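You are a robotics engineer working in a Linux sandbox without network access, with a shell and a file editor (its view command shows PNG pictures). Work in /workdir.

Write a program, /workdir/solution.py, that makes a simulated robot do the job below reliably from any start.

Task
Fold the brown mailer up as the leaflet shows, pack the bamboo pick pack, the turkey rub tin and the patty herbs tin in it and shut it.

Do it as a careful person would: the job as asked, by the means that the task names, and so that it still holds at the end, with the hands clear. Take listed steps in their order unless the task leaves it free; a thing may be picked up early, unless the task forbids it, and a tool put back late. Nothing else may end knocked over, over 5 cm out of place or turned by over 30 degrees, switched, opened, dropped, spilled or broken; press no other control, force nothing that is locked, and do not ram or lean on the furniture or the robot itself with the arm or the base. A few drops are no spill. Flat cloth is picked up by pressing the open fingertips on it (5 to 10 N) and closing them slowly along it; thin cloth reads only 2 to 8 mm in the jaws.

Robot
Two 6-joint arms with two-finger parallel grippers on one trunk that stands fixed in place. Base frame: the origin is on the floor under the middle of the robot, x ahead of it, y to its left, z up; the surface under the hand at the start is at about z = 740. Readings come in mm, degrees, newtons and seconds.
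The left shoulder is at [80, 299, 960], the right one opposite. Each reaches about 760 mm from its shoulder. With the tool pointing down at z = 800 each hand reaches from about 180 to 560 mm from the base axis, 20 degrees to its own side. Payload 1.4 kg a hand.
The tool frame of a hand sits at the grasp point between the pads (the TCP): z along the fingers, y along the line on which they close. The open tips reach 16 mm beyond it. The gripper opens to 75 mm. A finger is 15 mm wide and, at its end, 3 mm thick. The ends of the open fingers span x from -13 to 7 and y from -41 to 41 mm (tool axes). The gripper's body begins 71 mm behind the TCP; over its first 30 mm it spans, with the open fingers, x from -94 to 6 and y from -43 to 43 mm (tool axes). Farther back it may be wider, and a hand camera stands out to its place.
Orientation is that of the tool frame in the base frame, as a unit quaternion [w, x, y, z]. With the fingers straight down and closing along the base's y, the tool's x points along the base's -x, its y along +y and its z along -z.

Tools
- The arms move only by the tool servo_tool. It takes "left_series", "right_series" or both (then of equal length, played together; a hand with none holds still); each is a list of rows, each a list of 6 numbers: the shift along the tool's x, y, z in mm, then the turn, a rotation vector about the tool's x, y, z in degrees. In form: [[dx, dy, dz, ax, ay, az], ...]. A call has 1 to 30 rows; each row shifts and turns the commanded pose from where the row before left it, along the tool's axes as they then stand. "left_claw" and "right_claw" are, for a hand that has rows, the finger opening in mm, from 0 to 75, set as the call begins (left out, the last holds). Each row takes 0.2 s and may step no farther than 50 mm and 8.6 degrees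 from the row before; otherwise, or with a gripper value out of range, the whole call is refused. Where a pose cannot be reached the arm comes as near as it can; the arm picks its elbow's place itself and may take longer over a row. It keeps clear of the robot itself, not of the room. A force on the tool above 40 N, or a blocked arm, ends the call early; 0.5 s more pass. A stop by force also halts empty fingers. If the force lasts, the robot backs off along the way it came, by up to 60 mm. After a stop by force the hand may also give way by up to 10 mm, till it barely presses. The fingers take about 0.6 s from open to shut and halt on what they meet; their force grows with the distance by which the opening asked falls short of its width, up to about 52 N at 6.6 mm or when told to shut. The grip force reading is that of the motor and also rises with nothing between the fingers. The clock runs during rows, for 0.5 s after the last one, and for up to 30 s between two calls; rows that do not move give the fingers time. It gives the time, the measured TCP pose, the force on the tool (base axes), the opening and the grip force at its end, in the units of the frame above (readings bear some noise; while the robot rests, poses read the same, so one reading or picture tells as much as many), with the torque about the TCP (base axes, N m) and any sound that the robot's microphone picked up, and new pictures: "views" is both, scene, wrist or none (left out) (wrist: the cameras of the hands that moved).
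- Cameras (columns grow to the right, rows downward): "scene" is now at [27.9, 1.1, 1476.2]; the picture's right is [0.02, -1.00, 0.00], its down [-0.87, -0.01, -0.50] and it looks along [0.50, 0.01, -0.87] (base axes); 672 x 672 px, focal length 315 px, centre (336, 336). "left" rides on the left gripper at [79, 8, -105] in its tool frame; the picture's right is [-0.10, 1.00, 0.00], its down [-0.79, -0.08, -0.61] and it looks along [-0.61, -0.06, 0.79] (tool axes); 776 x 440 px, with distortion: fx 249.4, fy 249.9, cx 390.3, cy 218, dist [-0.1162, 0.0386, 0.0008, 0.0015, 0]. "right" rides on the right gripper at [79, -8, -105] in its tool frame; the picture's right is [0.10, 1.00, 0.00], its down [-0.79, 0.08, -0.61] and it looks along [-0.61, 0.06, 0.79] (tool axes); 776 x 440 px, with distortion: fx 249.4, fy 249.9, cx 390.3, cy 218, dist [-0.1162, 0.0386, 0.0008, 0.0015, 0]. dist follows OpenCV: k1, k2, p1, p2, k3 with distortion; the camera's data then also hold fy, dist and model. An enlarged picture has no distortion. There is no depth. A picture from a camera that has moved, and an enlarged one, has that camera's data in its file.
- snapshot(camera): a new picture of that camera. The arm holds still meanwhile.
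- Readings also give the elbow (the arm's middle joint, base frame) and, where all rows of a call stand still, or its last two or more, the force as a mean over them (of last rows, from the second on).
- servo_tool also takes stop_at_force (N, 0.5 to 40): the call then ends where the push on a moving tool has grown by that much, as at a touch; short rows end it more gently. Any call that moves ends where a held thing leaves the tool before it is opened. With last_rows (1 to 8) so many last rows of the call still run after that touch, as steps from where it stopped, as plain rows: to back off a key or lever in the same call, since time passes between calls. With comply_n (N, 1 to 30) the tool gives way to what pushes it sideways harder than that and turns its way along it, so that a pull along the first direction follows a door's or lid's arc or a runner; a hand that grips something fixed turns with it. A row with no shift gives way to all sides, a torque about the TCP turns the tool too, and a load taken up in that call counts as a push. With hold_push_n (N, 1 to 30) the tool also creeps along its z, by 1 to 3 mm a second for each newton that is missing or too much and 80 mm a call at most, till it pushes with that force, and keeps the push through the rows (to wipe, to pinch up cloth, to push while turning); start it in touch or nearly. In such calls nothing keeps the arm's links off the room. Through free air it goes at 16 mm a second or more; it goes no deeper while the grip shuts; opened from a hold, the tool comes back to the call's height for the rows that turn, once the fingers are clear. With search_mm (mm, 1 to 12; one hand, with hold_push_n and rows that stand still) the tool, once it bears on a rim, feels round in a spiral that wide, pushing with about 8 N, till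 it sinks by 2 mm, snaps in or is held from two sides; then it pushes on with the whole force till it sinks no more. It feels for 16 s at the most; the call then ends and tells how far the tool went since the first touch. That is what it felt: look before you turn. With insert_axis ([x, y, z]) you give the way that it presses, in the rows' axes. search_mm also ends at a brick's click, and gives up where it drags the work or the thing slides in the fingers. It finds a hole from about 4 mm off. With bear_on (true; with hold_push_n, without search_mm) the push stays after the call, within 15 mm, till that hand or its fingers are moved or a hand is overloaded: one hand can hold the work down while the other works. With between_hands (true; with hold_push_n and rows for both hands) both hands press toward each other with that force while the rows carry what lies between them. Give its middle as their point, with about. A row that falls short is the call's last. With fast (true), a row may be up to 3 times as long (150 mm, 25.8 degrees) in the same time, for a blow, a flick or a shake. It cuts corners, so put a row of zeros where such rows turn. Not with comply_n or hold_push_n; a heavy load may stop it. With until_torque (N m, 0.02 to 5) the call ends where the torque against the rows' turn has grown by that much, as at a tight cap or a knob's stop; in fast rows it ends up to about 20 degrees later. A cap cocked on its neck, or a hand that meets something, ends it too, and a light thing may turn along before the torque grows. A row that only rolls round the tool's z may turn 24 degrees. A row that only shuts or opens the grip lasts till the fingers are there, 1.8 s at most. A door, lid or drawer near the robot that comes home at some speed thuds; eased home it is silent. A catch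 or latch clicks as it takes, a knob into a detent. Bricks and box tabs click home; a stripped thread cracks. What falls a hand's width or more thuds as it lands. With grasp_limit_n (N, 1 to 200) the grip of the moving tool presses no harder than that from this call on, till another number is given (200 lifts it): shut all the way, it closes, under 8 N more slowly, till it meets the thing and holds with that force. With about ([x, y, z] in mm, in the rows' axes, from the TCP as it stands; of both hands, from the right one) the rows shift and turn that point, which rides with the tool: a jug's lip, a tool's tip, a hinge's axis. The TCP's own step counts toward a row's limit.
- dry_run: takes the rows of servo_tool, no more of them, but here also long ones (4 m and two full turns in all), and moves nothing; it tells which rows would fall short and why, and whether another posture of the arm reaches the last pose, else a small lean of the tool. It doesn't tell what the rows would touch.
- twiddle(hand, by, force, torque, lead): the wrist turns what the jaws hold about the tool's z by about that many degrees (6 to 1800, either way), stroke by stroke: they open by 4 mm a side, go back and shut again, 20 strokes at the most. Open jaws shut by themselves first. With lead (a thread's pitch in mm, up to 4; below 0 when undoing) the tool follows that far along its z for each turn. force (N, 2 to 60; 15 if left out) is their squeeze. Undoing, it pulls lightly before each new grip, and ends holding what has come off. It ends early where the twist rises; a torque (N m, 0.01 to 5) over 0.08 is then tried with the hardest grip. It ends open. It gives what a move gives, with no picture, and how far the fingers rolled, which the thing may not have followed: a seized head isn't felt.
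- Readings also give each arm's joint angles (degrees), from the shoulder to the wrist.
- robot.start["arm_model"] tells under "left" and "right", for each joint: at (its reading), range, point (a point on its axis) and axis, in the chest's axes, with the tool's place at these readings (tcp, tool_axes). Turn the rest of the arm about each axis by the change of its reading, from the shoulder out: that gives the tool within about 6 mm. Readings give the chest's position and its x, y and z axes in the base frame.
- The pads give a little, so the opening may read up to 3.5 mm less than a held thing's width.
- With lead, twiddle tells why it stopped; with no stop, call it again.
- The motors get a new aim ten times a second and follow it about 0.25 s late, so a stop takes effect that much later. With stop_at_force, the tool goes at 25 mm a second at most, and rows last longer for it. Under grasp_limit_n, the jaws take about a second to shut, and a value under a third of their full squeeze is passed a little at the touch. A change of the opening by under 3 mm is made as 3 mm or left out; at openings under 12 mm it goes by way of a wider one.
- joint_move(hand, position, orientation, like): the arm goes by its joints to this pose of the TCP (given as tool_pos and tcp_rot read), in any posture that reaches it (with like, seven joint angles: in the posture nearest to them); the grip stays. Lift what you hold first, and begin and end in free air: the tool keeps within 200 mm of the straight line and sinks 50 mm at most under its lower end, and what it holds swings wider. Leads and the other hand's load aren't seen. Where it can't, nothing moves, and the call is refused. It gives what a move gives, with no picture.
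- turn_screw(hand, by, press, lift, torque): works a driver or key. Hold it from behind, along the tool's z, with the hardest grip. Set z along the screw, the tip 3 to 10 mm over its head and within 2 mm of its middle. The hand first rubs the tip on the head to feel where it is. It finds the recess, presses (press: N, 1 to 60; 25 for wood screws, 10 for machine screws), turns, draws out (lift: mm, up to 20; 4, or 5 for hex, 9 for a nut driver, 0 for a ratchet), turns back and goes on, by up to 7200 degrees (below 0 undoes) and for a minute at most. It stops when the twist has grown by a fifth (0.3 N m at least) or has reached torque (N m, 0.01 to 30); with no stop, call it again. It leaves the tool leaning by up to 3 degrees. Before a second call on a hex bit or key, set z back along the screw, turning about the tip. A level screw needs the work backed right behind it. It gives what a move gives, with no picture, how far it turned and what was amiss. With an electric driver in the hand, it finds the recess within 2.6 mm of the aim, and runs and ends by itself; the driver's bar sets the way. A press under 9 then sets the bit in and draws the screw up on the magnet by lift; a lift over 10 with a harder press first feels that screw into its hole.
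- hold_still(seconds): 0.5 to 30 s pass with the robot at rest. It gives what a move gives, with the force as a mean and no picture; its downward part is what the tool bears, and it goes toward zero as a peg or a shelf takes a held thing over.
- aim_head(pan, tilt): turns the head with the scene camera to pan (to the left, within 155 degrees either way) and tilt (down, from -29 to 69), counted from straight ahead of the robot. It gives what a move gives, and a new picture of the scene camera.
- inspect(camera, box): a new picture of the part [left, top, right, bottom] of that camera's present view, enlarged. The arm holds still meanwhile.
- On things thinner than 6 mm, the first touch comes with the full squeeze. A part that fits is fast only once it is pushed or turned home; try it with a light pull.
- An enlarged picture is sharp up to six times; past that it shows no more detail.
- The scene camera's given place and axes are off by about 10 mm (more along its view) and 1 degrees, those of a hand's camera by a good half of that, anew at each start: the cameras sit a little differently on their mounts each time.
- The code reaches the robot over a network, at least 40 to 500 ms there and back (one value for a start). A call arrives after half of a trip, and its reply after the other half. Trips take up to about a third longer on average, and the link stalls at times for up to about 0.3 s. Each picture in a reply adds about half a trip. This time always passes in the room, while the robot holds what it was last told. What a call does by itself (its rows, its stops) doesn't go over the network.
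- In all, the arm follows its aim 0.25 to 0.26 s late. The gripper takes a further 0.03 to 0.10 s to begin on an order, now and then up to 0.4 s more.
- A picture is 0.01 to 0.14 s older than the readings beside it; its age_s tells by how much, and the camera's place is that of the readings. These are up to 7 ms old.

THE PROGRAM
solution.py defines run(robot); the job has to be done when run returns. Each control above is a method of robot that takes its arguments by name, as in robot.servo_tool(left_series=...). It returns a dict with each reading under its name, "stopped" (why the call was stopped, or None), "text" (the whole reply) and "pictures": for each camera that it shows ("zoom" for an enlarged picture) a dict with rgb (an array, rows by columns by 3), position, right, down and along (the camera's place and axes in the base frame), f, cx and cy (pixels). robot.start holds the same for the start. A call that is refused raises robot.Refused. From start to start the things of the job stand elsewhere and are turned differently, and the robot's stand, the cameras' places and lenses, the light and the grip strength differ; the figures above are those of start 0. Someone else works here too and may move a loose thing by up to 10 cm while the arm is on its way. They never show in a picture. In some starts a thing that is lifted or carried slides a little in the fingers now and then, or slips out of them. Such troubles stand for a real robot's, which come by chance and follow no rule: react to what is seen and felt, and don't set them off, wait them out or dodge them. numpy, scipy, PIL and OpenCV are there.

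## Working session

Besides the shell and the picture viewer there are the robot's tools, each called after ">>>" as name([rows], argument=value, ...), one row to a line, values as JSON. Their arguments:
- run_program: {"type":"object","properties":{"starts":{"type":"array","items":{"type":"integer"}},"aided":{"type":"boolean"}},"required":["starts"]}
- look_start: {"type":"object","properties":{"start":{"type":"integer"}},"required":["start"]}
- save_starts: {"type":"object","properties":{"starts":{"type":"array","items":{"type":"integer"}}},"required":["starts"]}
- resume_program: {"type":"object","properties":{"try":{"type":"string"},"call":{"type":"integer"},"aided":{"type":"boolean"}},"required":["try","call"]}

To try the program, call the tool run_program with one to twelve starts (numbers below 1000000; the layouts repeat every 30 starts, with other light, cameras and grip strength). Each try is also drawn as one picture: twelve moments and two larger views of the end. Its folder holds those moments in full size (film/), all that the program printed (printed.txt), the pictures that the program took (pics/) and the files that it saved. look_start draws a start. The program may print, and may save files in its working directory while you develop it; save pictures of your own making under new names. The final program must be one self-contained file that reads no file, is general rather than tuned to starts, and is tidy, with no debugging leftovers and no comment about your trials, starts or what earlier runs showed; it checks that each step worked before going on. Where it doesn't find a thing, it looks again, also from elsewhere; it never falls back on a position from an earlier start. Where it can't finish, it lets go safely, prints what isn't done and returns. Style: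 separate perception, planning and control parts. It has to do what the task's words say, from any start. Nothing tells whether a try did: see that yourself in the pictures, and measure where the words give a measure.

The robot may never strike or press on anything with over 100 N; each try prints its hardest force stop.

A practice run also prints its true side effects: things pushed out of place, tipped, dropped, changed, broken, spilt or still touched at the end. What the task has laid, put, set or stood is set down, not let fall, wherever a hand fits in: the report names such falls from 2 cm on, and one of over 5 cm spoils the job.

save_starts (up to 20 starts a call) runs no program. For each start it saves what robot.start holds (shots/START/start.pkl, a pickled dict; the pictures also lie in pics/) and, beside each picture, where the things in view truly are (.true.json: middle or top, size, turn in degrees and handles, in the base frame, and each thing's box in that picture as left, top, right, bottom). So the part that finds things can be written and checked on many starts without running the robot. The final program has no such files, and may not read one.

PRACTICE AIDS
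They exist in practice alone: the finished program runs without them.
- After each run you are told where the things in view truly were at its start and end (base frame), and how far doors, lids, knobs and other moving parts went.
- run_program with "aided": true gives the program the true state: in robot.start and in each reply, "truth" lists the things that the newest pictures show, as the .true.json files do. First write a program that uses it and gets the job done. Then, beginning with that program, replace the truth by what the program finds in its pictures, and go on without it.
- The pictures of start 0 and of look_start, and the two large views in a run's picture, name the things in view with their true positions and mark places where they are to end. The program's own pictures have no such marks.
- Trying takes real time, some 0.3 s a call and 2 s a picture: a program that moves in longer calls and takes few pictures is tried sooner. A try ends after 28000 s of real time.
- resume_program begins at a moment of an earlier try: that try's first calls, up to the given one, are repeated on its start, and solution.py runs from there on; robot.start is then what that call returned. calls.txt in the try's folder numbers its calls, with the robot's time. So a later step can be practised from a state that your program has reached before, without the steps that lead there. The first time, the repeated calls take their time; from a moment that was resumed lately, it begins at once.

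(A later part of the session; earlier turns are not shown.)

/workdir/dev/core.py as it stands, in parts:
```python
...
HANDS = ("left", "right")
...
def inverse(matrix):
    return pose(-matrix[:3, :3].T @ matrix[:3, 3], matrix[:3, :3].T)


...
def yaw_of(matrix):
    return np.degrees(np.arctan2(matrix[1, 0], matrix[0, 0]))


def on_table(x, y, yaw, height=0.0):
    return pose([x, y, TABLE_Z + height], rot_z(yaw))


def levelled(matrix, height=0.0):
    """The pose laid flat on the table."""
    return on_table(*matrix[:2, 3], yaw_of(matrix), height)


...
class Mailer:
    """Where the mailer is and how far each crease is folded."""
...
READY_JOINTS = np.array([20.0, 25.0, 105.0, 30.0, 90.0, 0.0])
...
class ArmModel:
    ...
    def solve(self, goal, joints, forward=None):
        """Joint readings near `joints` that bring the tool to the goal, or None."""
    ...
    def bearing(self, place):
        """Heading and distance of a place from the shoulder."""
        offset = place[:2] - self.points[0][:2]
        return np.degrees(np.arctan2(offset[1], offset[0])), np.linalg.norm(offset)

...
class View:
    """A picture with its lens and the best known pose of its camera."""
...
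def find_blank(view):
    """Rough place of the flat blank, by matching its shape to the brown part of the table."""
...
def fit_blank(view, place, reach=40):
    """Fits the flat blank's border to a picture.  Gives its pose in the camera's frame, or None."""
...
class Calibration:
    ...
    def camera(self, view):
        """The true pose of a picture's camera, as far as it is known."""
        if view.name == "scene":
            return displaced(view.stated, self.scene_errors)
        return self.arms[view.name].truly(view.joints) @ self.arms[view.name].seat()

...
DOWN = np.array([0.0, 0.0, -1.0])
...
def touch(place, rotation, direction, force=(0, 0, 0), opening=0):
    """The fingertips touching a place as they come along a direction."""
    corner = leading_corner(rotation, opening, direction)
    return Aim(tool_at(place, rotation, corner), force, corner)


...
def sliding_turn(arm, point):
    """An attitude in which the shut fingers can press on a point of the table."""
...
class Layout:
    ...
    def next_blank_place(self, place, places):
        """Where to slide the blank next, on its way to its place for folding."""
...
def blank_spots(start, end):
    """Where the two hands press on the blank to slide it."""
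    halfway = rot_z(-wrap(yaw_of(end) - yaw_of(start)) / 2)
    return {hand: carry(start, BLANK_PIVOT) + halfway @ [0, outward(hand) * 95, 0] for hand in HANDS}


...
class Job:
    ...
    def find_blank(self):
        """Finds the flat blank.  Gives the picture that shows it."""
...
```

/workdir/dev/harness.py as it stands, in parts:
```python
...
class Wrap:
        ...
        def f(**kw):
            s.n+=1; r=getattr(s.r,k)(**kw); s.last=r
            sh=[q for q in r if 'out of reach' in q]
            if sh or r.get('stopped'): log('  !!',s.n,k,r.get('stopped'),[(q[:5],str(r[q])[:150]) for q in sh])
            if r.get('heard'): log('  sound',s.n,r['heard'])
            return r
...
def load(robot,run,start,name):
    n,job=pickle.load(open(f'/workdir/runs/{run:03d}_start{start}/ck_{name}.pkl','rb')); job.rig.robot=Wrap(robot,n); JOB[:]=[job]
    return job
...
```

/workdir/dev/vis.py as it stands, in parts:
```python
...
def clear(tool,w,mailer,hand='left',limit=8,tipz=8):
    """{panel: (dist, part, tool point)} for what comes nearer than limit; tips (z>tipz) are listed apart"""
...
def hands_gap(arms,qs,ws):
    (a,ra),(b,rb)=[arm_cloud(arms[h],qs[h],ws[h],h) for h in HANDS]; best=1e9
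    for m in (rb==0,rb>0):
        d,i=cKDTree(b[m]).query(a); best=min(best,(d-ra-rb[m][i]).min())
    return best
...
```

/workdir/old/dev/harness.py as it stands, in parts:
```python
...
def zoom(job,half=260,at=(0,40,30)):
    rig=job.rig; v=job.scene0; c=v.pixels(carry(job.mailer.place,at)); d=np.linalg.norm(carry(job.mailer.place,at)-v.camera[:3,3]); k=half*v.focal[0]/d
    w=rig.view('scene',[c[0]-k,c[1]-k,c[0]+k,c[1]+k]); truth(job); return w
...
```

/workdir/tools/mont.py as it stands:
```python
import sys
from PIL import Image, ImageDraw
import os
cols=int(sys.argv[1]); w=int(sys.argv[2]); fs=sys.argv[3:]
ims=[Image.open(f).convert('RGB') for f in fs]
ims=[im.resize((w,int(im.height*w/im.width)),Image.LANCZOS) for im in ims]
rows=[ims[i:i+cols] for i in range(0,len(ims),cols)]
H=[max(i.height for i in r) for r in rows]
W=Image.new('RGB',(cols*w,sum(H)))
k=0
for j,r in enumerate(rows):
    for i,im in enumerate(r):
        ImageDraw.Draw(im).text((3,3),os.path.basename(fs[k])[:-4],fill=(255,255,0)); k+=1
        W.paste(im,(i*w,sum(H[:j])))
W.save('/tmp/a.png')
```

View /workdir/runs/060_start16/film.png

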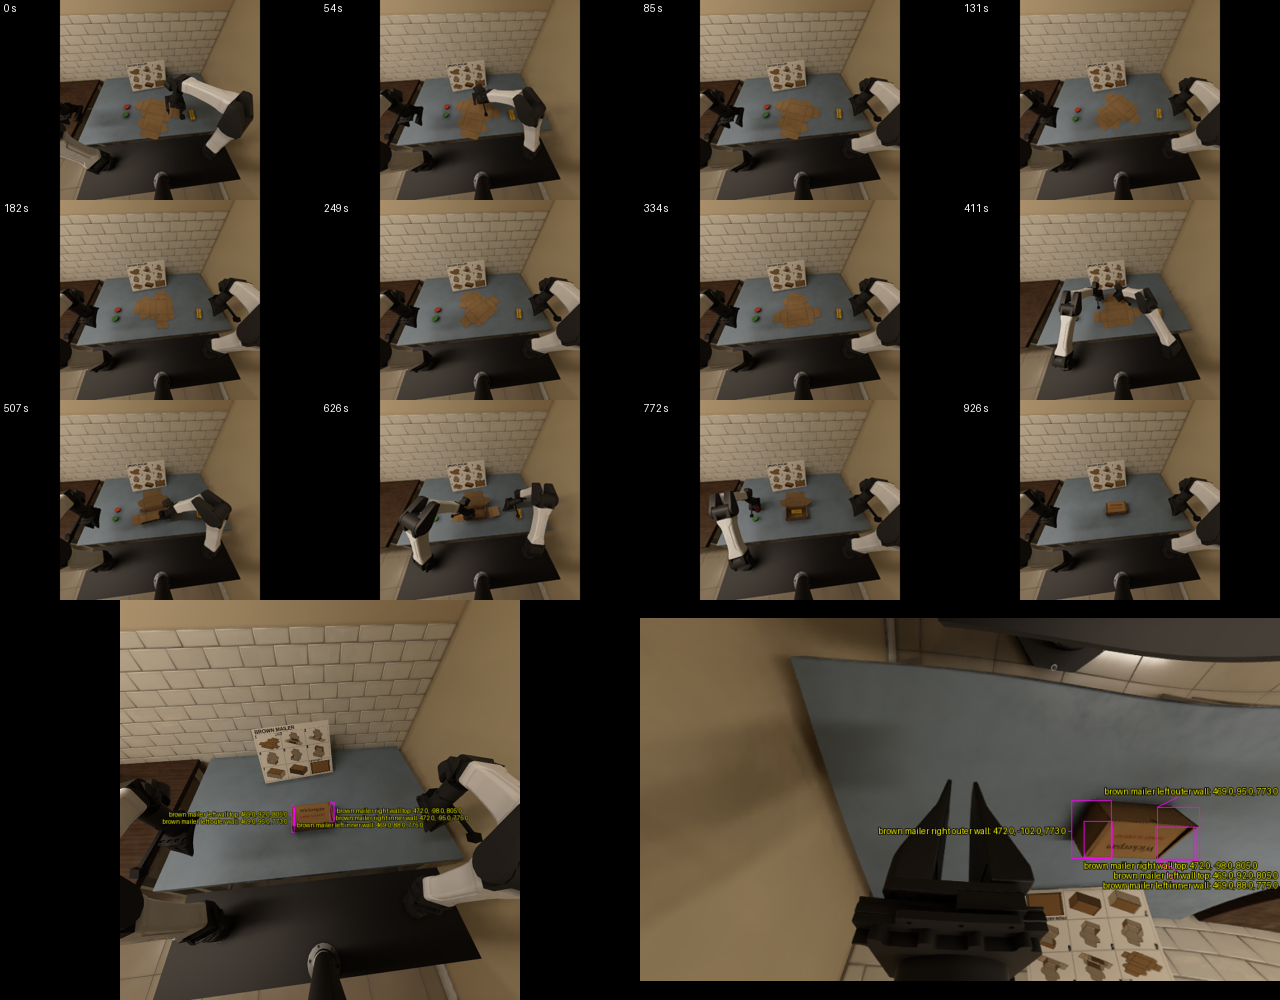

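```bash
cd /workdir; sed -n '24,60p;96,142p' runs/060_start16/log.txt | cut -c1-170; echo; sed -n '22,56p' runs/060_start0/log.txt | cut -c1-170
```

```text
=== 2 lay the mailer ready call 40
41 make_room>park:1420  l<-2,-2,0|0,0,-0|75.0> r<-1,1,-1|0,-0,1|75.0> [481,-12,70] bam(376,-341,749) tur(533,299,750) pat(439,298,750) 
44 stow>hover:1459  r<-1,-1,1|0,-0,-1|0.0> 
46 stow>slide:1447  r<-1,2,0|0,-0,-5|0.0> 
47 stow>slide:1448  r<7,2,1|-1,-1,-5|0.0> [481,-12,70] bam(384,-407,749) tur(533,299,750) pat(439,298,750) 
48 stow>slide:1451  r<8,2,1|-1,-0,-5|0.0> [481,-12,70] bam(383,-413,749) tur(533,299,750) pat(439,298,750) 
49 stow>slide:1451  r<8,2,1|-1,-0,-5|0.0> 
50 stow>slide:1453  r<1,0,-1|-0,0,1|0.0> [481,-12,70] bam(384,-413,749) tur(533,299,750) pat(439,298,750) 
51 stow>park:1420  r<0,-1,-0|-0,0,0|0.0> 
55 stow>hover:1459  l<-2,-0,0|0,-0,-0|0.0> 
57 stow>slide:1447  l<-3,4,-0|0,-1,-5|0.0> 
58 stow>slide:1448  l<-4,-8,1|1,1,-3|0.0> [481,-12,70] bam(384,-413,749) tur(510,379,750) pat(439,298,750) 
59 stow>slide:1451  l<-4,-9,1|1,1,-3|0.0> [481,-12,70] bam(384,-413,749) tur(505,387,750) pat(439,298,750) 
60 stow>slide:1451  l<-3,-10,1|1,1,-3|0.0> 
61 stow>slide:1453  l<-2,-1,0|0,0,0|0.0> 
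62 stow>park:1420  l<0,-4,-0|-0,0,-0|0.0> 
66 stow>hover:1459  l<-5,2,-5|0,0,2|0.0> 
68 stow>slide:1447  l<-2,1,1|0,-0,-5|0.0> 
69 stow>slide:1448  l<-4,-11,1|1,1,-3|0.0> [481,-12,70] bam(384,-413,749) tur(505,387,750) pat(417,379,750) 
70 stow>slide:1451  l<-1,-12,1|1,2,-3|0.0> [481,-12,70] bam(384,-413,749) tur(505,387,750) pat(410,389,750) 
71 stow>slide:1451  l<2,-13,1|0,2,-3|0.0> [481,-12,70] bam(384,-413,749) tur(505,387,750) pat(409,389,750) 
72 stow>slide:1453  l<-1,-3,-3|0,0,2|0.0> 
73 stow>park:1420  l<3,-3,-2|-0,0,1|0.0> 
77 make_room>hover:1459  l<-6,1,-2|0,0,1|0.0> r<0,1,-1|-0,-0,0|0.0> 
78 make_room>slide:1447  l<-1,4,1|0,-1,-6|0.0> r<-4,4,1|1,-1,-7|0.0> 
79 make_room>slide:1448  l<-10,30,0|1,-5,-12|0.0> r<2,-14,1|0,2,-4|0.0> [504,-39,51] bam(384,-413,749) tur(505,387,750) pat(409,389,750) 
80 make_room>slide:1451  l<-14,22,-0|2,-4,-9|0.0> r<5,-12,-0|-1,2,-3|0.0> [510,-52,40] bam(384,-413,749) tur(505,387,750) pat(409,389,750) 
81 make_room>slide:1451  l<-17,13,-0|2,-3,-8|0.0> r<8,-10,-0|-1,2,-2|0.0> [510,-52,39] bam(384,-413,749) tur(505,387,750) pat(409,389,750) 
82 make_room>slide:1453  l<-2,-1,-0|0,0,0|0.0> r<2,-0,-2|-0,0,1|0.0> 
83 make_room>park:1420  l<2,-1,-1|-0,0,1|0.0> r<3,-1,0|-0,0,-1|0.0> 
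86 make_room>hover:1459  l<0,-0,-3|-0,1,1|0.0> r<-3,3,-0|-0,-0,-0|0.0> 
87 make_room>slide:1447  l<-3,3,1|0,-1,-6|0.0> r<-5,4,0|1,-0,-7|0.0> 
88 make_room>slide:1448  l<-19,8,0|3,-2,-9|0.0> r<10,-10,2|-1,1,-4|0.0> [511,-55,31] bam(384,-413,749) tur(505,387,750) pat(409,389,750) 
89 make_room>slide:1451  l<-27,8,-0|4,-2,-9|0.0> r<12,-9,1|-2,2,-2|0.0> [513,-58,27] bam(384,-413,749) tur(505,387,750) pat(409,389,750) 
90 make_room>slide:1451  l<-31,6,-0|4,-2,-9|0.0> r<14,-6,1|-2,1,-3|0.0> [514,-58,26] bam(384,-413,749) tur(505,387,750) pat(409,389,750) 
91 make_room>slide:1453  l<-1,-1,-3|0,1,1|0.0> r<-0,-2,-2|-0,0,1|0.0> [514,-59,25] bam(384,-413,749) tur(505,387,750) pat(409,389,750) 
92 make_room>park:1420  l<-0,-4,2|-0,1,-2|0.0> r<1,1,3|-0,0,-2|0.0> 
140 make_room>hover:1459  l<-2,-1,0|0,0,-0|0.0> r<-3,-2,1|1,0,-1|0.0> 
141 make_room>slide:1447  l<-7,-3,0|1,0,-6|0.0> r<-5,-3,0|2,1,-7|0.0> 
142 make_room>slide:1448  l<-17,-13,-0|3,2,-9|0.0> r<14,6,1|-2,-1,-3|0.0> [466,-51,-49] bam(384,-413,749) tur(505,387,750) pat(409,389,750) 
143 make_room>slide:1451  l<-18,-20,-1|4,2,-9|0.0> r<12,7,1|-2,-1,-3|0.0> [469,-52,-54] bam(384,-413,749) tur(505,387,750) pat(409,389,750) 
144 make_room>slide:1451  l<-17,-25,-0|4,3,-9|0.0> r<9,8,1|-2,-1,-3|0.0> 
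145 make_room>slide:1453  l<0,-3,-5|-1,0,2|0.0> r<2,-1,-2|-0,-0,1|0.0> 
146 make_room>park:1420  l<2,-1,-3|-0,-0,2|0.0> r<-0,2,2|-0,-0,-2|0.0> 
149 make_room>hover:1459  l<-4,-5,-2|-1,-0,1|0.0> r<-0,1,-0|0,0,-0|0.0> 
  !! 150 servo_tool stopped in row 6 (right hand): the force on the tool passed its limit at 40 N (the readings are from after the stop); the commanded pose is now the me
151 make_room>slide:1447  l<0,0,0|0,0,0|0.0> r<0,0,0|0,0,0|0.0> [469,-51,-55] bam(384,-413,749) tur(505,387,750) pat(409,389,750) 
Trying to lay the mailer ready: a move was cut short (stopped in row 6 (right hand): the force on the tool passed its limit at 40 N (the readings are from after the stop)
152 let_go_of_all>let_go:1430  l<-0,-0,0|-0,-0,-0|0.0> 
153 let_go_of_all>let_go:1435  l<-1,-1,-3|-1,-0,1|0.0> [470,-51,-55] bam(384,-413,749) tur(505,387,750) pat(409,389,750) 
154 let_go_of_all>park:1420  l<-0,-0,-1|0,-0,1|0.0> [470,-51,-54] bam(384,-413,749) tur(505,387,750) pat(409,389,750) 
155 let_go_of_all>let_go:1430  r<1,-0,-0|0,0,-0|0.0> 
156 let_go_of_all>let_go:1435  r<1,-1,-1|-0,-1,1|0.0> 
157 let_go_of_all>park:1420  r<-1,1,-1|0,0,0|0.0> 
158 make_room>park:1420  l<-0,-0,-2|0,-0,1|0.0> r<-1,0,-1|0,-0,1|0.0> 
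161 make_room>hover:1459  l<1,-1,-3|-0,0,1|0.0> r<-1,2,-3|0,-0,1|0.0> 
162 make_room>slide:1447  l<-3,-2,0|1,0,-6|0.0> r<-4,-4,0|0,1,-6|0.0> 
163 make_room>slide:1448  l<6,-13,0|-1,2,-5|0.0> r<9,12,1|-2,-2,-2|0.0> [449,-40,-66] bam(384,-413,749) tur(505,387,750) pat(409,389,750) 
164 make_room>slide:1451  l<10,-20,-0|-2,3,-5|0.0> r<7,16,1|-1,-2,-2|0.0> [445,-36,-69] bam(384,-413,749) tur(505,387,750) pat(409,389,750) 
165 make_room>slide:1451  l<11,-20,0|-2,3,-5|0.0> r<3,17,1|-1,-3,-1|0.0> [444,-34,-69] bam(384,-413,749) tur(505,387,750) pat(409,389,750) 
166 make_room>slide:1453  l<-1,-2,-2|-1,0,1|0.0> r<1,-1,-4|-0,-1,2|0.0> 
167 make_room>park:1420  l<1,0,5|-0,-0,-4|0.0> r<-1,0,-1|-0,0,0|0.0> 
170 make_room>hover:1459  l<-1,-1,0|0,0,-0|0.0> r<0,-5,-2|0,-0,0|0.0> 
171 make_room>slide:1447  l<-4,-5,-0|1,1,-6|0.0> r<-1,-6,0|0,1,-6|0.0> 
172 make_room>slide:1448  l<5,-8,-0|-1,1,-5|0.0> r<10,13,1|-2,-2,-3|0.0> [431,-26,-77] bam(384,-413,749) tur(505,387,750) pat(409,389,750) 
173 make_room>slide:1451  l<7,-12,0|-1,1,-5|0.0> r<7,13,1|-1,-2,-3|0.0> [426,-20,-81] bam(384,-413,749) tur(505,387,750) pat(409,389,750) 
174 make_room>slide:1451  l<9,-15,-0|-1,2,-5|0.0> r<4,12,1|-1,-2,-3|0.0> [425,-19,-81] bam(384,-413,749) tur(505,387,750) pat(409,389,750) 
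175 make_room>slide:1453  l<-1,-2,-3|-0,0,1|0.0> r<3,-0,-2|-0,-0,1|0.0> 
176 make_room>park:1420  l<0,-3,-1|0,0,2|0.0> r<-0,-2,0|-0,0,0|0.0> 
179 make_room>hover:1459  l<-0,1,0|1,1,-1|0.0> r<2,-3,-4|1,-1,2|0.0> 
180 make_room>slide:1447  l<-2,-5,0|1,1,-6|0.0> r<1,-5,0|-0,1,-6|0.0> 
181 make_room>slide:1448  l<5,-4,0|-1,1,-5|0.0> r<9,13,2|-1,-2,-3|0.0> [423,-17,-83] bam(384,-413,749) tur(505,387,750) pat(409,389,750) 
182 make_room>slide:1451  l<9,-7,0|-1,1,-5|0.0> r<8,12,1|-1,-2,-3|0.0> [420,-14,-85] bam(384,-413,749) tur(505,387,750) pat(409,389,750) 
183 make_room>slide:1451  l<11,-9,1|-2,1,-5|0.0> r<7,10,1|-1,-2,-3|0.0> [419,-13,-85] bam(384,-413,749) tur(505,387,750) pat(409,389,750) 
184 make_room>slide:1453  l<1,-3,-4|-1,-1,2|0.0> r<2,0,-3|-0,-1,1|0.0> [420,-13,-85] bam(384,-413,749) tur(505,387,750) pat(409,389,750) 
185 make_room>park:1420  l<1,0,1|-0,-0,-1|0.0> r<2,-3,-0|-0,0,1|0.0> 
188 make_room>hover:1459  l<-1,-4,1|0,0,-1|0.0> r<0,-5,-2|0,-0,1|0.0> 
189 make_room>slide:1447  l<-3,-5,0|0,1,-6|0.0> r<-1,-4,0|0,1,-6|0.0> 
190 make_room>slide:1448  l<4,-4,0|-1,1,-5|0.0> r<7,11,1|-1,-2,-3|0.1> [419,-13,-85] bam(384,-413,749) tur(505,387,750) pat(409,389,750) 
191 make_room>slide:1451  l<8,-6,0|-1,1,-5|0.0> r<11,17,1|-2,-3,-3|0.0> [418,-11,-86] bam(384,-413,749) tur(505,387,750) pat(409,389,750) 
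192 make_room>slide:1451  l<8,-8,0|-1,1,-5|0.0> r<10,16,1|-2,-3,-3|0.0> [417,-8,-88] bam(384,-413,749) tur(505,387,750) pat(409,389,750) 
193 make_room>slide:1453  l<1,-2,-3|-0,-0,1|0.0> r<1,-2,-4|0,-1,2|0.0> 
194 make_room>park:1420  l<2,-1,0|-0,0,-0|0.0> r<-0,-0,-1|-0,0,1|0.0> 
=== 3 calibrate at the place of work call 196

=== 2 lay the mailer ready call 36
37 make_room>park:1420  l<-1,2,-2|0,-0,1|75.0> r<-0,0,-2|-0,-0,1|75.0> [405,183,162] bam(307,-386,749) tur(460,465,750) pat(254,386,750) 
40 stow>hover:1459  l<-0,-0,1|-0,-0,-1|0.0> 
42 stow>slide:1447  l<3,2,0|-1,-0,-6|0.0> 
43 stow>slide:1448  l<22,11,1|-3,-1,-10|0.0> [405,183,162] bam(307,-386,749) tur(460,465,750) pat(293,390,750) 
44 stow>slide:1451  l<19,8,1|-2,-1,-8|0.0> [405,183,162] bam(307,-386,749) tur(460,465,750) pat(322,396,750) 
45 stow>slide:1451  l<15,5,1|-2,-1,-9|0.0> 
46 stow>slide:1453  l<0,-0,-1|-0,0,1|0.0> 
47 stow>park:1420  l<-0,1,-1|-0,0,1|0.0> 
51 make_room>hover:1459  l<1,1,-1|-0,-0,0|0.0> r<3,-1,-2|-0,0,1|0.0> 
52 make_room>slide:1447  l<3,1,2|-1,-0,-7|0.0> r<3,2,1|-0,-1,-6|0.0> 
53 make_room>slide:1448  l<-9,-11,3|2,2,-5|0.0> r<17,-9,2|-3,1,-6|0.0> [392,100,-173] bam(307,-386,749) tur(460,465,750) pat(322,396,750) 
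54 make_room>slide:1451  l<-16,-9,3|2,2,-4|0.0> r<23,-10,2|-3,2,-7|0.0> [389,91,-170] bam(307,-386,749) tur(460,465,750) pat(322,396,750) 
55 make_room>slide:1451  l<-20,-6,3|3,2,-3|0.0> r<25,-10,1|-4,1,-7|0.0> 
56 make_room>slide:1453  l<-0,-2,-0|0,0,0|0.0> r<3,-1,-1|-0,0,1|0.0> 
57 make_room>park:1420  l<-1,1,1|0,0,-1|0.0> r<0,0,-1|0,-0,1|0.0> 
60 make_room>hover:1459  l<1,1,-3|0,-0,2|0.0> r<0,-3,1|-0,0,-0|0.0> 
61 make_room>slide:1447  l<3,-1,1|-1,0,-7|0.0> r<3,-0,2|-1,-0,-7|0.0> 
62 make_room>slide:1448  l<-19,7,2|2,-1,-3|0.0> r<37,3,1|-5,-1,-11|0.0> [388,95,-166] bam(307,-386,749) tur(460,465,750) pat(322,396,750) 
63 make_room>slide:1451  l<-18,7,2|2,-0,-3|0.0> r<46,2,1|-6,-0,-11|0.0> [396,104,-160] bam(307,-386,749) tur(460,465,750) pat(322,396,750) 
64 make_room>slide:1451  l<-17,7,2|2,-0,-3|0.0> r<46,-0,1|-6,-0,-11|0.0> [398,106,-158] bam(307,-386,749) tur(460,465,750) pat(322,396,750) 
65 make_room>slide:1453  l<-1,-0,-1|0,-0,1|0.0> r<2,-2,-1|0,1,1|0.0> [399,107,-158] bam(307,-386,749) tur(460,465,750) pat(322,396,750) 
66 make_room>park:1420  l<-0,-0,-2|-0,0,1|0.0> r<0,-2,0|0,0,-0|0.0> 
69 make_room>hover:1459  l<2,1,1|-0,-0,-0|0.0> r<-0,1,1|-0,-0,-0|0.0> 
70 make_room>slide:1447  l<4,-2,2|-1,0,-7|0.0> r<5,1,1|-1,-0,-7|0.0> 
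71 make_room>slide:1448  l<-19,9,2|3,-1,-3|0.0> r<-0,-10,2|-0,2,-6|0.0> [380,91,-150] bam(307,-386,749) tur(460,465,750) pat(322,396,750) 
72 make_room>slide:1451  l<-16,12,3|2,-1,-3|0.0> r<0,-15,2|-0,2,-5|0.0> [375,87,-148] bam(307,-386,749) tur(460,465,750) pat(322,396,750) 
73 make_room>slide:1451  l<-13,13,2|2,-1,-3|0.0> r<1,-17,2|-0,3,-5|0.0> 
74 make_room>slide:1453  l<0,0,-1|0,-0,1|0.0> r<2,-2,-1|-0,0,0|0.0> 
75 make_room>park:1420  l<-1,1,1|0,-0,-1|0.0> r<1,-1,0|-0,-0,-0|0.0> 
78 make_room>hover:1459  l<2,0,0|-0,-0,-0|0.0> r<1,2,1|0,-0,-0|0.0> 
79 make_room>slide:1447  l<2,-2,2|-1,0,-7|0.0> r<5,-0,1|-1,-0,-6|0.0> 
80 make_room>slide:1448  l<-15,11,2|3,-1,-3|0.0> r<22,-13,1|-3,2,-9|0.0> [364,79,-137] bam(307,-386,749) tur(460,465,750) pat(322,396,750) 
81 make_room>slide:1451  l<-14,13,2|2,-1,-3|0.0> r<35,-22,1|-4,3,-10|0.0> [365,79,-134] bam(307,-386,749) tur(460,465,750) pat(322,396,750) 
82 make_room>slide:1451  l<-13,14,2|2,-1,-3|0.0> r<41,-25,1|-5,3,-10|0.0> 
```

```bash
cd /workdir; grep -n "^149\|^150\|^151" runs/060_start16/calls.txt | cut -c1-300; ls runs/060_start16/film; python3 - <<'E'
import sys,pickle,os; sys.path.insert(0,'/workdir/dev'); os.chdir('/tmp')
from harness import *
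import vis
del print
n,job=pickle.load(open('/workdir/runs/060_start16/ck_2.pkl','rb'))
place=job.gauge@on_table(469,-52,-54); goal=job.layout.next_blank_place(place,{}); print(goal[:2,3],yaw_of(goal))
sp=blank_spots(place,goal); q={}
for h,p in sp.items():
    a=job.rig.arms[h]
    for z in (0,6):
        R=sliding_turn(a,p+[0,0,z]); T=touch(p,R,DOWN).tool; q[h]=a.solve(T,READY_JOINTS); print(h,p,a.bearing(p),R[:,2],R[:,0],q[h],vis.clear(T,0,Mailer(place),h,30).get('table'))
print(vis.hands_gap(job.rig.arms,q,{h:0 for h in HANDS}))
E
```

```text
149:149 253.6 s servo_tool
150:150 255.6 s servo_tool
151:151 256.9 s hold_still
00_0s.png
01_54s.png
02_85s.png
03_131s.png
04_182s.png
05_249s.png
06_334s.png
07_411s.png
08_507s.png
09_626s.png
10_772s.png
11_926s.pngTraceback (most recent call last):
  File "<stdin>", line 4, in <module>
NameError: name 'print' is not defined
```

```bash
cd /workdir; cat > /tmp/t3.py <<'E'
import sys,pickle,os; sys.path.insert(0,'/workdir/dev'); os.chdir('/tmp')
from harness import *
import vis
n,job=pickle.load(open('/workdir/runs/060_start16/ck_2.pkl','rb'))
place=job.gauge@on_table(469,-52,-54); goal=job.layout.next_blank_place(place,{}); print(goal[:2,3],yaw_of(goal))
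sp=blank_spots(place,goal); q={}
for h,p in sp.items():
    a=job.rig.arms[h]
    for z in (0,6):
        R=sliding_turn(a,p+[0,0,z]); T=touch(p,R,DOWN).tool; q[h]=a.solve(T,READY_JOINTS); print(h,p,a.bearing(p),R[:,2],R[:,0],q[h],vis.clear(T,0,Mailer(place),h,30).get('table'))
print(vis.hands_gap(job.rig.arms,q,{h:0 for h in HANDS}))
E
python3 /tmp/t3.py; ls runs/060_start16/pics | sed -n '28,50p' | tr '\n' ' '
```

```text
[420.   0.] -90.0
left [486.3  67.1 743. ] (np.float64(-28.64591061381092), np.float64(485.55828522281524)) [ 0.4 -0.2 -0.9] [-0.8  0.4 -0.5] [29.1 46.8 93.3 15.1 90.5  1.4] (np.float64(10.1), np.str_('f-'))
left [486.3  67.1 743. ] (np.float64(-28.64591061381092), np.float64(485.55828522281524)) [ 0.4 -0.2 -0.9] [-0.8  0.4 -0.5] [29.1 46.8 93.3 15.1 90.5  1.4] (np.float64(10.1), np.str_('f-'))
right [ 545.6 -113.4  743. ] (np.float64(21.039116204400454), np.float64(520.0767644172548)) [ 0.5  0.2 -0.9] [-0.8 -0.3 -0.5] [21.5 50.5 87.9 12.4 90.4 -2.4] (np.float64(9.8), np.str_('f-'))
right [ 545.6 -113.4  743. ] (np.float64(21.039116204400454), np.float64(520.0767644172548)) [ 0.5  0.2 -0.9] [-0.8 -0.3 -0.5] [21.5 50.5 87.9 12.4 90.4 -2.4] (np.float64(9.8), np.str_('f-'))
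76.50160808060775
027_right.png 029_right.json 029_right.png 032_right.json 032_right.png 034_right.json 034_right.png 037_right.json 037_right.png 039_right.json 039_right.png 042_scene.json 042_scene.png 043_zoom.json 043_zoom.png 046_scene.json 046_scene.png 047_zoom.json 047_zoom.png 048_zoom.json 048_zoom.png 049_zoom.json 049_zoom.png 
```

```bash
cd /workdir; ls runs/060_start16/pics | grep png | sed -n '40,60p' | tr '\n' ' '; sed -n 145,152p runs/060_start16/calls.txt; grep -v "^ *$" runs/060_start16/printed.txt | head; ls runs/060_start16 | grep -v "^look\|^ck"
```

```text
101_scene.png 102_zoom.png 112_scene.png 113_zoom.png 122_scene.png 123_zoom.png 132_scene.png 133_zoom.png 142_scene.png 143_zoom.png 152_scene.png 153_zoom.png 162_scene.png 163_zoom.png 172_scene.png 173_zoom.png 185_scene.png 186_zoom.png 195_scene.png 196_zoom.png 205_scene.png 145 245.6 s servo_tool
146 249.1 s servo_tool
147 249.4 s snapshot
148 249.9 s inspect
149 253.6 s servo_tool
150 255.6 s servo_tool
151 256.9 s hold_still
152 257.8 s servo_tool
calls.txt
film
film.png
log.txt
pics
printed.txt
solution.py
```

```bash
cd /workdir; cat > /tmp/t3.py <<'E'
import sys,pickle,os; sys.path.insert(0,'/workdir/dev'); os.chdir('/tmp')
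from harness import *
import vis,json
from PIL import Image
n,job=pickle.load(open('/workdir/runs/060_start16/ck_2.pkl','rb'))
def vw(f,name='scene'):
    p=json.load(open(f.replace('.png','.json'))); p['rgb']=np.array(Image.open(f).convert('RGB')); v=View(p,name); v.camera=job.rig.calibration.camera(v); return v
for k in (142,152,162,172,185):
    r=find_blank(vw(f'/workdir/runs/060_start16/pics/{k}_scene.png')); v=vw(f'/workdir/runs/060_start16/pics/{k+1}_zoom.png'); s=v.camera@fit_blank(v,r); t=inverse(job.gauge)@s
    print(k,t[:3,3],yaw_of(t)); place=levelled(s); goal=job.layout.next_blank_place(place,{}); print('  goal',goal[:2,3],yaw_of(goal))
    sp=blank_spots(place,goal); q={}
    for h,p in sp.items():
        a=job.rig.arms[h]
        for z in (0,6):
            R=sliding_turn(a,p+[0,0,z]); T=touch(p,R,DOWN).tool; q[h]=a.solve(T,READY_JOINTS); print('  ',h,p,R[:,2],R[:,0],q[h])
    print('  ',vis.hands_gap(job.rig.arms,q,{h:0 for h in HANDS}))
E
python3 /tmp/t3.py; sed -n 84,95p runs/060_start16/log.txt | cut -c1-100
```

```text
142 [496.  -61.3 742.4] -13.147264030782724
  goal [429.8 -28.1] -51.393637983152715
   left [485.4  74.6 743. ] [ 0.4 -0.2 -0.9] [-0.8  0.4 -0.5] [28.4 46.3 93.9 15.5 90.5  1.4]
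   left [485.4  74.6 743. ] [ 0.4 -0.2 -0.9] [-0.8  0.4 -0.5] [28.4 46.3 93.9 15.5 90.5  1.4]
   right [ 548.2 -104.7  743. ] [ 0.5  0.2 -0.8] [-0.8 -0.3 -0.5] [22.2 51.1 86.9 12.  90.4 -2.4]
   right [ 548.2 -104.7  743. ] [ 0.5  0.2 -0.8] [-0.8 -0.3 -0.5] [22.2 51.1 86.9 12.  90.4 -2.4]
   75.65734313884354
152 [485.  -56.7 742.3] -21.939852753581075
  goal [427.8 -25.3] -55.789932344551886
   left [484.4  78.2 743. ] [ 0.4 -0.2 -0.9] [-0.8  0.4 -0.4] [28.1 46.1 94.3 15.7 90.5  1.4]
   left [484.4  78.2 743. ] [ 0.4 -0.2 -0.9] [-0.8  0.4 -0.4] [28.1 46.1 94.3 15.7 90.5  1.4]
   right [ 540.3 -103.3  743. ] [ 0.5  0.2 -0.9] [-0.8 -0.3 -0.5] [22.7 50.4 88.1 12.5 90.4 -2.4]
   right [ 540.3 -103.3  743. ] [ 0.5  0.2 -0.9] [-0.8 -0.3 -0.5] [22.7 50.4 88.1 12.5 90.4 -2.4]
   74.27614861268817
162 [474.4 -53.1 742.4] -29.4686685657343
  goal [420.   0.] -90.0
   left [458.9  70.3 743. ] [ 0.4 -0.2 -0.9] [-0.8  0.5 -0.4] [30.4 44.3 96.9 17.2 90.5  1.4]
   left [458.9  70.3 743. ] [ 0.4 -0.2 -0.9] [-0.8  0.5 -0.4] [30.4 44.3 96.9 17.2 90.5  1.4]
   right [555.2 -93.5 743. ] [ 0.5  0.2 -0.8] [-0.8 -0.3 -0.6] [23.1 52.3 85.1 11.2 90.4 -2.4]
   right [555.2 -93.5 743. ] [ 0.5  0.2 -0.8] [-0.8 -0.3 -0.6] [23.1 52.3 85.1 11.2 90.4 -2.4]
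   71.27745648565417
172 [468.3 -52.6 740.8] -54.671312647193524
  goal [420.   0.] -90.0
   left [486.4  66.2 743. ] [ 0.4 -0.2 -0.9] [-0.8  0.4 -0.5] [29.2 46.8 93.2 15.1 90.5  1.4]
   left [486.4  66.2 743. ] [ 0.4 -0.2 -0.9] [-0.8  0.4 -0.5] [29.2 46.8 93.2 15.1 90.5  1.4]
   right [ 544.6 -114.6  743. ] [ 0.5  0.2 -0.9] [-0.8 -0.3 -0.5] [21.4 50.4 88.1 12.5 90.4 -2.4]
   right [ 544.6 -114.6  743. ] [ 0.5  0.2 -0.9] [-0.8 -0.3 -0.5] [21.4 50.4 88.1 12.5 90.4 -2.4]
   76.55758832066827
185 [468.3 -52.1 740.8] -54.694875025765356
  goal [420.   0.] -90.0
   left [486.5  66.7 743. ] [ 0.4 -0.2 -0.9] [-0.8  0.4 -0.5] [29.1 46.8 93.2 15.1 90.5  1.4]
   left [486.5  66.7 743. ] [ 0.4 -0.2 -0.9] [-0.8  0.4 -0.5] [29.1 46.8 93.2 15.1 90.5  1.4]
   right [ 544.7 -114.2  743. ] [ 0.5  0.2 -0.9] [-0.8 -0.3 -0.5] [21.4 50.4 88.  12.5 90.4 -2.4]
   right [ 544.7 -114.2  743. ] [ 0.5  0.2 -0.9] [-0.8 -0.3 -0.5] [21.4 50.4 88.  12.5 90.4 -2.4]
   76.51503638146588
124 make_room>slide:1448  l<-10,-13,-0|2,2,-7|0.0> r<16,2,1|-2,-0,-3|0.0> [487,-59,-18] bam(384,-413
125 make_room>slide:1451  l<-13,-21,-0|2,3,-7|0.0> r<15,5,1|-2,-1,-3|0.0> [487,-57,-21] bam(384,-413
126 make_room>slide:1451  l<-13,-21,0|3,3,-7|0.0> r<11,6,2|-2,-1,-3|0.0> [487,-56,-22] bam(384,-413,
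127 make_room>slide:1453  l<-0,-3,-2|-1,1,1|0.0> r<-1,-1,-2|-0,-0,1|0.0> 
128 make_room>park:1420  l<1,2,-1|-0,0,0|0.0> r<-2,-0,-1|0,0,1|0.0> 
131 make_room>hover:1459  l<-1,-3,1|0,0,-0|0.0> r<1,5,-2|0,-0,1|0.0> 
132 make_room>slide:1447  l<-4,-3,0|1,0,-6|0.0> r<-3,-2,1|1,1,-7|0.0> 
133 make_room>slide:1448  l<-7,-14,-0|1,2,-6|0.0> r<14,4,1|-2,-0,-3|0.0> [476,-56,-26] bam(384,-413,
134 make_room>slide:1451  l<-11,-22,-0|1,3,-7|0.0> r<14,6,1|-2,-1,-3|0.0> [476,-53,-29] bam(384,-413
135 make_room>slide:1451  l<-13,-28,-0|2,4,-7|0.0> r<12,8,1|-2,-1,-3|0.0> [476,-52,-29] bam(384,-413
136 make_room>slide:1453  l<-0,-3,-1|-0,1,0|0.0> r<1,-0,0|0,0,-0|0.0> 
137 make_room>park:1420  l<1,0,-2|-0,-0,1|0.0> r<3,-0,-1|-0,0,1|0.0> 
```

```bash
cd /workdir; sed -n '319,395p' runs/060_start16/log.txt | sed 's/ fe+90.*//; s/ [LTBF][-0-9].*//; s/pack>//' | cut -c1-190; cat > /tmp/t3.py <<'E'
import sys,pickle,os; sys.path.insert(0,'/workdir/dev'); os.chdir('/tmp')
from harness import *
import vis,json
from PIL import Image
fs=[f for f in sorted(glob.glob('/workdir/runs/060_start16/pics/*zoom.png')) if json.load(open(f[:-3]+'json'))['f']>1500]
print([os.path.basename(f) for f in fs])
E
python3 /tmp/t3.py
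```

```text
=== 9 pack the bamboo pick pack call 422
423 set_box_free:1846  r<1,-2,-1|1,0,2|2.2> [411,-1,-90 t2] bam(384,-413,749) tur(505,387,750) pat(409,389,750)
424 set_box_free>let_go:1430  r<1,0,-0|1,0,1|2.2> [411,-1,-90 t2] bam(384,-413,749) tur(505,387,750) pat(409,389,750)
425 set_box_free>let_go:1432  r<0,1,-0|1,0,1|30.3> [411,-1,-91] bam(384,-413,749) tur(505,387,750) pat(409,389,750)
426 set_box_free>let_go:1435  r<-2,4,0|1,-0,2|30.3> [411,-1,-91] bam(384,-413,749) tur(505,387,750) pat(409,389,750) r+80
427 set_box_free>park:1420  l<0,-2,-0|0,0,0|35.4> r<-1,-1,-1|0,0,1|30.3> [411,-1,-91] bam(384,-413,749) tur(505,387,750) pat(409,389,750) r+80 r-80
430 LOOK set_box_free:1849 [420.7  -2. ] -90.8  r+80 r-80
433 pick_up:1861  r<0,-1,-2|-0,-0,1|75.0> [411,-1,-91] bam(384,-413,749) tur(505,387,750) pat(409,389,750) o+90 r+80
435 pick_up:1869  r<-0,-2,-3|-0,0,2|75.0> [411,-1,-91] bam(384,-413,749) tur(505,387,750) pat(409,389,750) o+90
436 pick_up>settle:1354  r<-1,-2,-2|-0,0,2|75.0> 
437 pick_up>settle:1354  r<-0,-0,-1|0,0,2|75.0> [411,-1,-91] bam(384,-413,749) tur(505,387,750) pat(409,389,750) o+90
438 pick_up:1871  r<-0,1,2|0,-0,1|75.0> 
439 pick_up:1873  r<-1,-1,-0|0,0,2|39.1> 
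440 pick_up:1874  r<1,2,-1|-0,0,2|39.1> [411,-1,-91] bam(387,-414,774) tur(505,387,750) pat(409,389,750) o+90
441 put_in:1886  r<-1,2,3|0,0,1|39.1> [411,-1,-91] bam(392,-184,779) tur(505,387,750) pat(409,389,750) o+90
444 LOOK put_in:1888 [420.6  -2.1] -90.8  o+90
445 put_in:1890  r<-4,2,4|0,0,-0|39.1> [411,-1,-91] bam(412,0,782) tur(505,387,750) pat(409,389,750)
446 put_in>settle:1354  r<0,-2,-3|0,0,1|39.1> [411,-1,-91] bam(409,-4,775) tur(505,387,750) pat(409,389,750)
447 put_in>settle:1354  r<1,-1,-3|0,-0,2|39.1> [411,-1,-91] bam(409,-5,775) tur(505,387,750) pat(409,389,750)
448 put_in>settle:1354  r<-0,1,2|-0,0,1|39.1> [411,-1,-91] bam(411,-3,780) tur(505,387,750) pat(409,389,750)
449 put_in:1893  r<-1,2,3|0,-0,1|39.1> [411,-1,-91] bam(412,-2,752) tur(505,387,750) pat(409,389,750)
450 put_in:1895  r<-1,1,3|-0,-0,1|49.0> [411,-1,-91] bam(412,-3,752) tur(505,387,750) pat(409,389,750)
451 put_in:1899  r<-0,2,2|-0,0,1|49.0> [411,-1,-91] bam(412,-3,752) tur(505,387,750) pat(409,389,750)
452 put_in:1900  r<-1,2,4|-0,-0,0|0.0> [411,-1,-91] bam(412,-3,752) tur(505,387,750) pat(409,389,750)
453 put_in:1902  r<-1,0,4|0,1,0|0.0> [415,-1,-91] bam(443,-3,752) tur(505,387,750) pat(409,389,750)
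454 put_in:1903  r<3,2,4|0,-1,1|0.0> [415,-1,-91] bam(443,-3,752) tur(505,387,750) pat(409,389,750)
455 put_in>stand_by:1423  r<-0,-1,-1|0,-0,1|0.0> [415,-1,-91] bam(443,-3,752) tur(505,387,750) pat(409,389,750) r+80 o+90
456 put_in>park:1420  r<-0,-4,-2|-0,0,2|0.0> [415,-1,-91] bam(443,-3,752) tur(505,387,750) pat(409,389,750) r+80 r-80
459 LOOK pack:1921 [425.4  -2. ] -90.7  r+80 r-80
=== 10 pack the turkey rub tin call 460
461 set_box_free>park:1420  l<-1,-2,1|0,0,-1|35.4> r<-0,-4,-2|-0,0,2|0.0> 
464 LOOK set_box_free:1849 [425.4  -2. ] -90.7  r+80 r-80
467 pick_up:1861  l<2,-5,-3|0,0,1|75.0> [415,-1,-91] bam(443,-3,752) tur(505,387,750) pat(409,389,750) w-2 be-90 o-90 r-80 i-99 fe-90 r+80
469 pick_up:1869  l<1,-2,-1|0,0,0|75.0> [415,-1,-91] bam(443,-3,752) tur(505,387,750) pat(409,389,750) w-2 be-90 o-90 r-80 i-99 fe-90 r+80
470 pick_up>settle:1354  l<1,-3,-1|0,0,0|75.0> 
471 pick_up>settle:1354  l<-0,0,-1|0,0,1|75.0> 
472 pick_up:1871  l<-1,2,1|0,0,-0|75.0> 
473 pick_up:1873  l<-1,1,-2|0,0,1|52.5> [415,-1,-91] bam(443,-3,752) tur(505,385,750) pat(409,389,750) w-2 be-90 o-90 r-80 i-99 fe-90 r+80
474 pick_up:1874  l<-0,1,-2|0,-0,1|52.5> [415,-1,-91] bam(443,-3,752) tur(505,385,775) pat(409,389,750) w-2 be-90 o-90 r-80 i-99 fe-90 r+80
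475 put_in:1886  l<2,1,-2|-0,0,1|52.5> [414,-7,-92] bam(442,-9,752) tur(396,150,775) pat(409,389,750) fe-90 o-90 r-80 i-99 be-90 w-2
478 LOOK put_in:1888 [424.5  -8. ] -91.4  fe-90 o-90 r-80 i-99 be-90 w-2
479 put_in:1890  l<3,2,-2|0,0,1|52.4> [414,-7,-92] bam(442,-9,752) tur(392,-47,778) pat(409,389,750)
480 put_in>settle:1354  l<-1,-1,-6|-0,0,2|52.4> [414,-7,-92] bam(442,-9,752) tur(389,-42,774) pat(409,389,750)
481 put_in>settle:1354  l<-0,1,3|-0,0,1|52.4> [414,-7,-92] bam(442,-9,752) tur(391,-44,782) pat(409,389,750)
482 put_in>settle:1354  l<0,-0,3|0,0,0|52.4> [414,-7,-92] bam(442,-9,752) tur(390,-43,783) pat(409,389,750)
483 put_in:1893  l<-1,-1,3|0,0,0|52.4> [414,-7,-92] bam(442,-9,752) tur(395,-43,755) pat(409,389,750)
484 put_in:1895  l<-1,-1,3|0,0,0|62.4> [414,-7,-92] bam(442,-9,752) tur(395,-43,753) pat(409,389,750)
485 put_in:1897  l<0,-3,2|0,0,1|62.4> [414,-7,-92] bam(442,-9,752) tur(395,-43,753) pat(409,389,750) r+80
486 put_in>stand_by:1423  l<-0,-1,-1|0,-0,0|62.4> [414,-7,-92] bam(442,-9,752) tur(395,-43,753) pat(409,389,750) w-2 r-80 o-90 fe-90 i-99 be-90
487 put_in>park:1420  l<-0,-1,1|-0,0,-1|62.4> [414,-7,-92] bam(442,-9,752) tur(395,-43,753) pat(409,389,750) r+80
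490 LOOK pack:1921 [424.4  -8. ] -91.4  r+80
Trying to pack the turkey rub tin: the turkey rub tin is not seen in the mailer
492 let_go_of_all>park:1420  l<-0,-0,1|-0,0,-1|62.4> 
493 let_go_of_all>park:1420  r<0,-3,-1|-0,0,1|0.0> 
494 set_box_free>park:1420  l<-0,-0,1|-0,0,-1|62.4> r<0,-3,-1|-0,0,1|0.0> 
497 LOOK set_box_free:1849 [424.4  -8. ] -91.4  r+80
=== 11 pack the patty herbs tin call 498
499 set_box_free>park:1420  l<-0,-0,1|-0,0,-1|62.4> r<0,-3,-1|-0,0,1|0.0> [414,-7,-92] bam(442,-9,752) tur(395,-43,753) pat(409,389,750) r+80
502 LOOK set_box_free:1849 [424.4  -8. ] -91.4  r+80
505 pick_up:1861  l<3,2,-0|-0,0,-0|75.0> [414,-7,-92] bam(442,-9,752) tur(395,-43,753) pat(409,389,750) o-90 r-80 fe-90 w-2 i-99 be-90 r+80
507 pick_up:1869  l<2,-1,-2|-0,0,0|75.0> [414,-7,-92] bam(442,-9,752) tur(395,-43,753) pat(409,389,750) o-90 fe-90 r-80 i-99 be-90 w-2 r+80
508 pick_up>settle:1354  l<0,-0,-2|0,0,1|75.0> [414,-7,-92] bam(442,-9,752) tur(395,-43,753) pat(409,389,750) o-90 fe-90 r-80 be-90 i-99 w-2 r+80
509 pick_up>settle:1354  l<-1,0,0|0,0,1|75.0> 
510 pick_up:1871  l<-0,1,3|-0,0,-1|75.0> 
511 pick_up:1873  l<-0,0,1|-0,0,0|52.4> 
512 pick_up:1874  l<-1,-1,-1|0,0,2|52.4> [414,-7,-92] bam(442,-9,752) tur(395,-43,753) pat(408,389,774) o-90 fe-90 r-80 i-99 be-90 w-2 r+80
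513 put_in:1886  l<-1,-1,3|0,1,-1|52.4> [414,-7,-92] bam(442,-9,752) tur(395,-43,753) pat(395,148,778) fe-90 o-90 r-80 i-99 be-90 w-2
516 LOOK put_in:1888 [424.5  -8. ] -91.4  fe-90 o-90 r-80 i-99 be-90 w-2
517 put_in:1890  l<1,-0,3|-0,1,-1|52.4> [414,-7,-92] bam(442,-9,752) tur(395,-43,753) pat(392,28,782)
518 put_in>settle:1354  l<0,-0,1|-0,1,-0|52.4> [414,-7,-92] bam(442,-9,752) tur(395,-43,753) pat(392,29,780)
519 put_in:1893  l<-1,-1,3|0,1,-2|52.4> [415,-7,-92] bam(442,-9,752) tur(395,-43,753) pat(397,29,753)
520 put_in:1895  l<-0,1,3|-0,1,-1|62.2> 
521 put_in:1897  l<-2,-1,-2|-0,0,1|62.2> [415,-7,-92] bam(442,-9,752) tur(395,-43,753) pat(397,29,753) r-80
522 put_in>stand_by:1423  l<1,-2,-2|-0,-0,1|62.2> [415,-7,-92] bam(442,-9,752) tur(395,-43,753) pat(397,29,753) w-2 r-80 o-90 fe-90 i-99 be-90
523 put_in>park:1420  l<3,-2,1|-0,0,-1|62.2> [415,-7,-92] bam(442,-9,752) tur(395,-43,753) pat(397,29,753) r+80
526 LOOK pack:1921 [424.7  -8. ] -91.4  r+80
=== 12 shut the lid call 527
['076_zoom.png', '472_zoom.png', '502_zoom.png', '507_zoom.png', '508_zoom.png', '534_zoom.png', '541_zoom.png', '546_zoom.png', '571_zoom.png']
```

```bash
cd /workdir; python3 tools/mont.py 3 500 runs/060_start16/pics/{534,541,571}_zoom.png; grep "bam(4" runs/060_start14/log.txt | sed 's/ fe+90.*//; s/ [LTBF][-0-9].*//; s/pack>//' | tail -32 | cut -c1-150 | awk 'NR%3==0'
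```

```text
328 put_in:1895  r<-1,0,0|-0,0,-1|49.4> [434,-2,-92] bam(436,-5,752) tur(420,390,750) pat(517,393,750)
331 put_in:1902  r<1,-2,-2|-0,1,-0|0.0> [438,-2,-92] bam(466,-6,752) tur(420,390,750) pat(517,393,750)
334 put_in>park:1420  r<-0,-3,-1|-0,-0,1|0.0> [438,-2,-92] bam(466,-6,752) tur(420,390,750) pat(517,393,750) r+80
350 pick_up:1874  l<-2,1,-1|0,0,0|52.4> [438,-2,-92] bam(466,-6,752) tur(420,390,775) pat(517,393,750) o-90 fe-90 r-80 i-99 be-90 w-6 r+80
356 put_in>settle:1354  l<-2,-0,-1|0,0,-0|52.4> [438,-2,-92] bam(466,-6,752) tur(416,-36,778) pat(517,393,750)
359 put_in:1893  l<0,-0,3|0,0,-1|52.4> [438,-2,-92] bam(467,-6,752) tur(420,-40,753) pat(517,393,750)
362 put_in>stand_by:1423  l<-2,2,-0|0,0,-0|62.4> [437,-3,-91] bam(467,-7,752) tur(420,-41,753) pat(517,393,750) w-6 r-80 o-90 fe-90 i-99 be-90
381 pick_up:1873  l<0,0,3|0,0,0|52.4> [437,-3,-91] bam(467,-7,752) tur(420,-41,753) pat(518,391,750) w-6 be-90 o-90 r-80 i-99 fe-90 r+80
387 put_in:1890  l<-1,-0,4|-0,0,-0|52.4> [438,-4,-92] bam(467,-7,752) tur(420,-41,753) pat(418,32,782)
391 put_in:1897  l<-1,-0,1|0,1,-0|62.4> [438,-4,-92] bam(468,-7,752) tur(420,-41,753) pat(422,31,753) r-80
```

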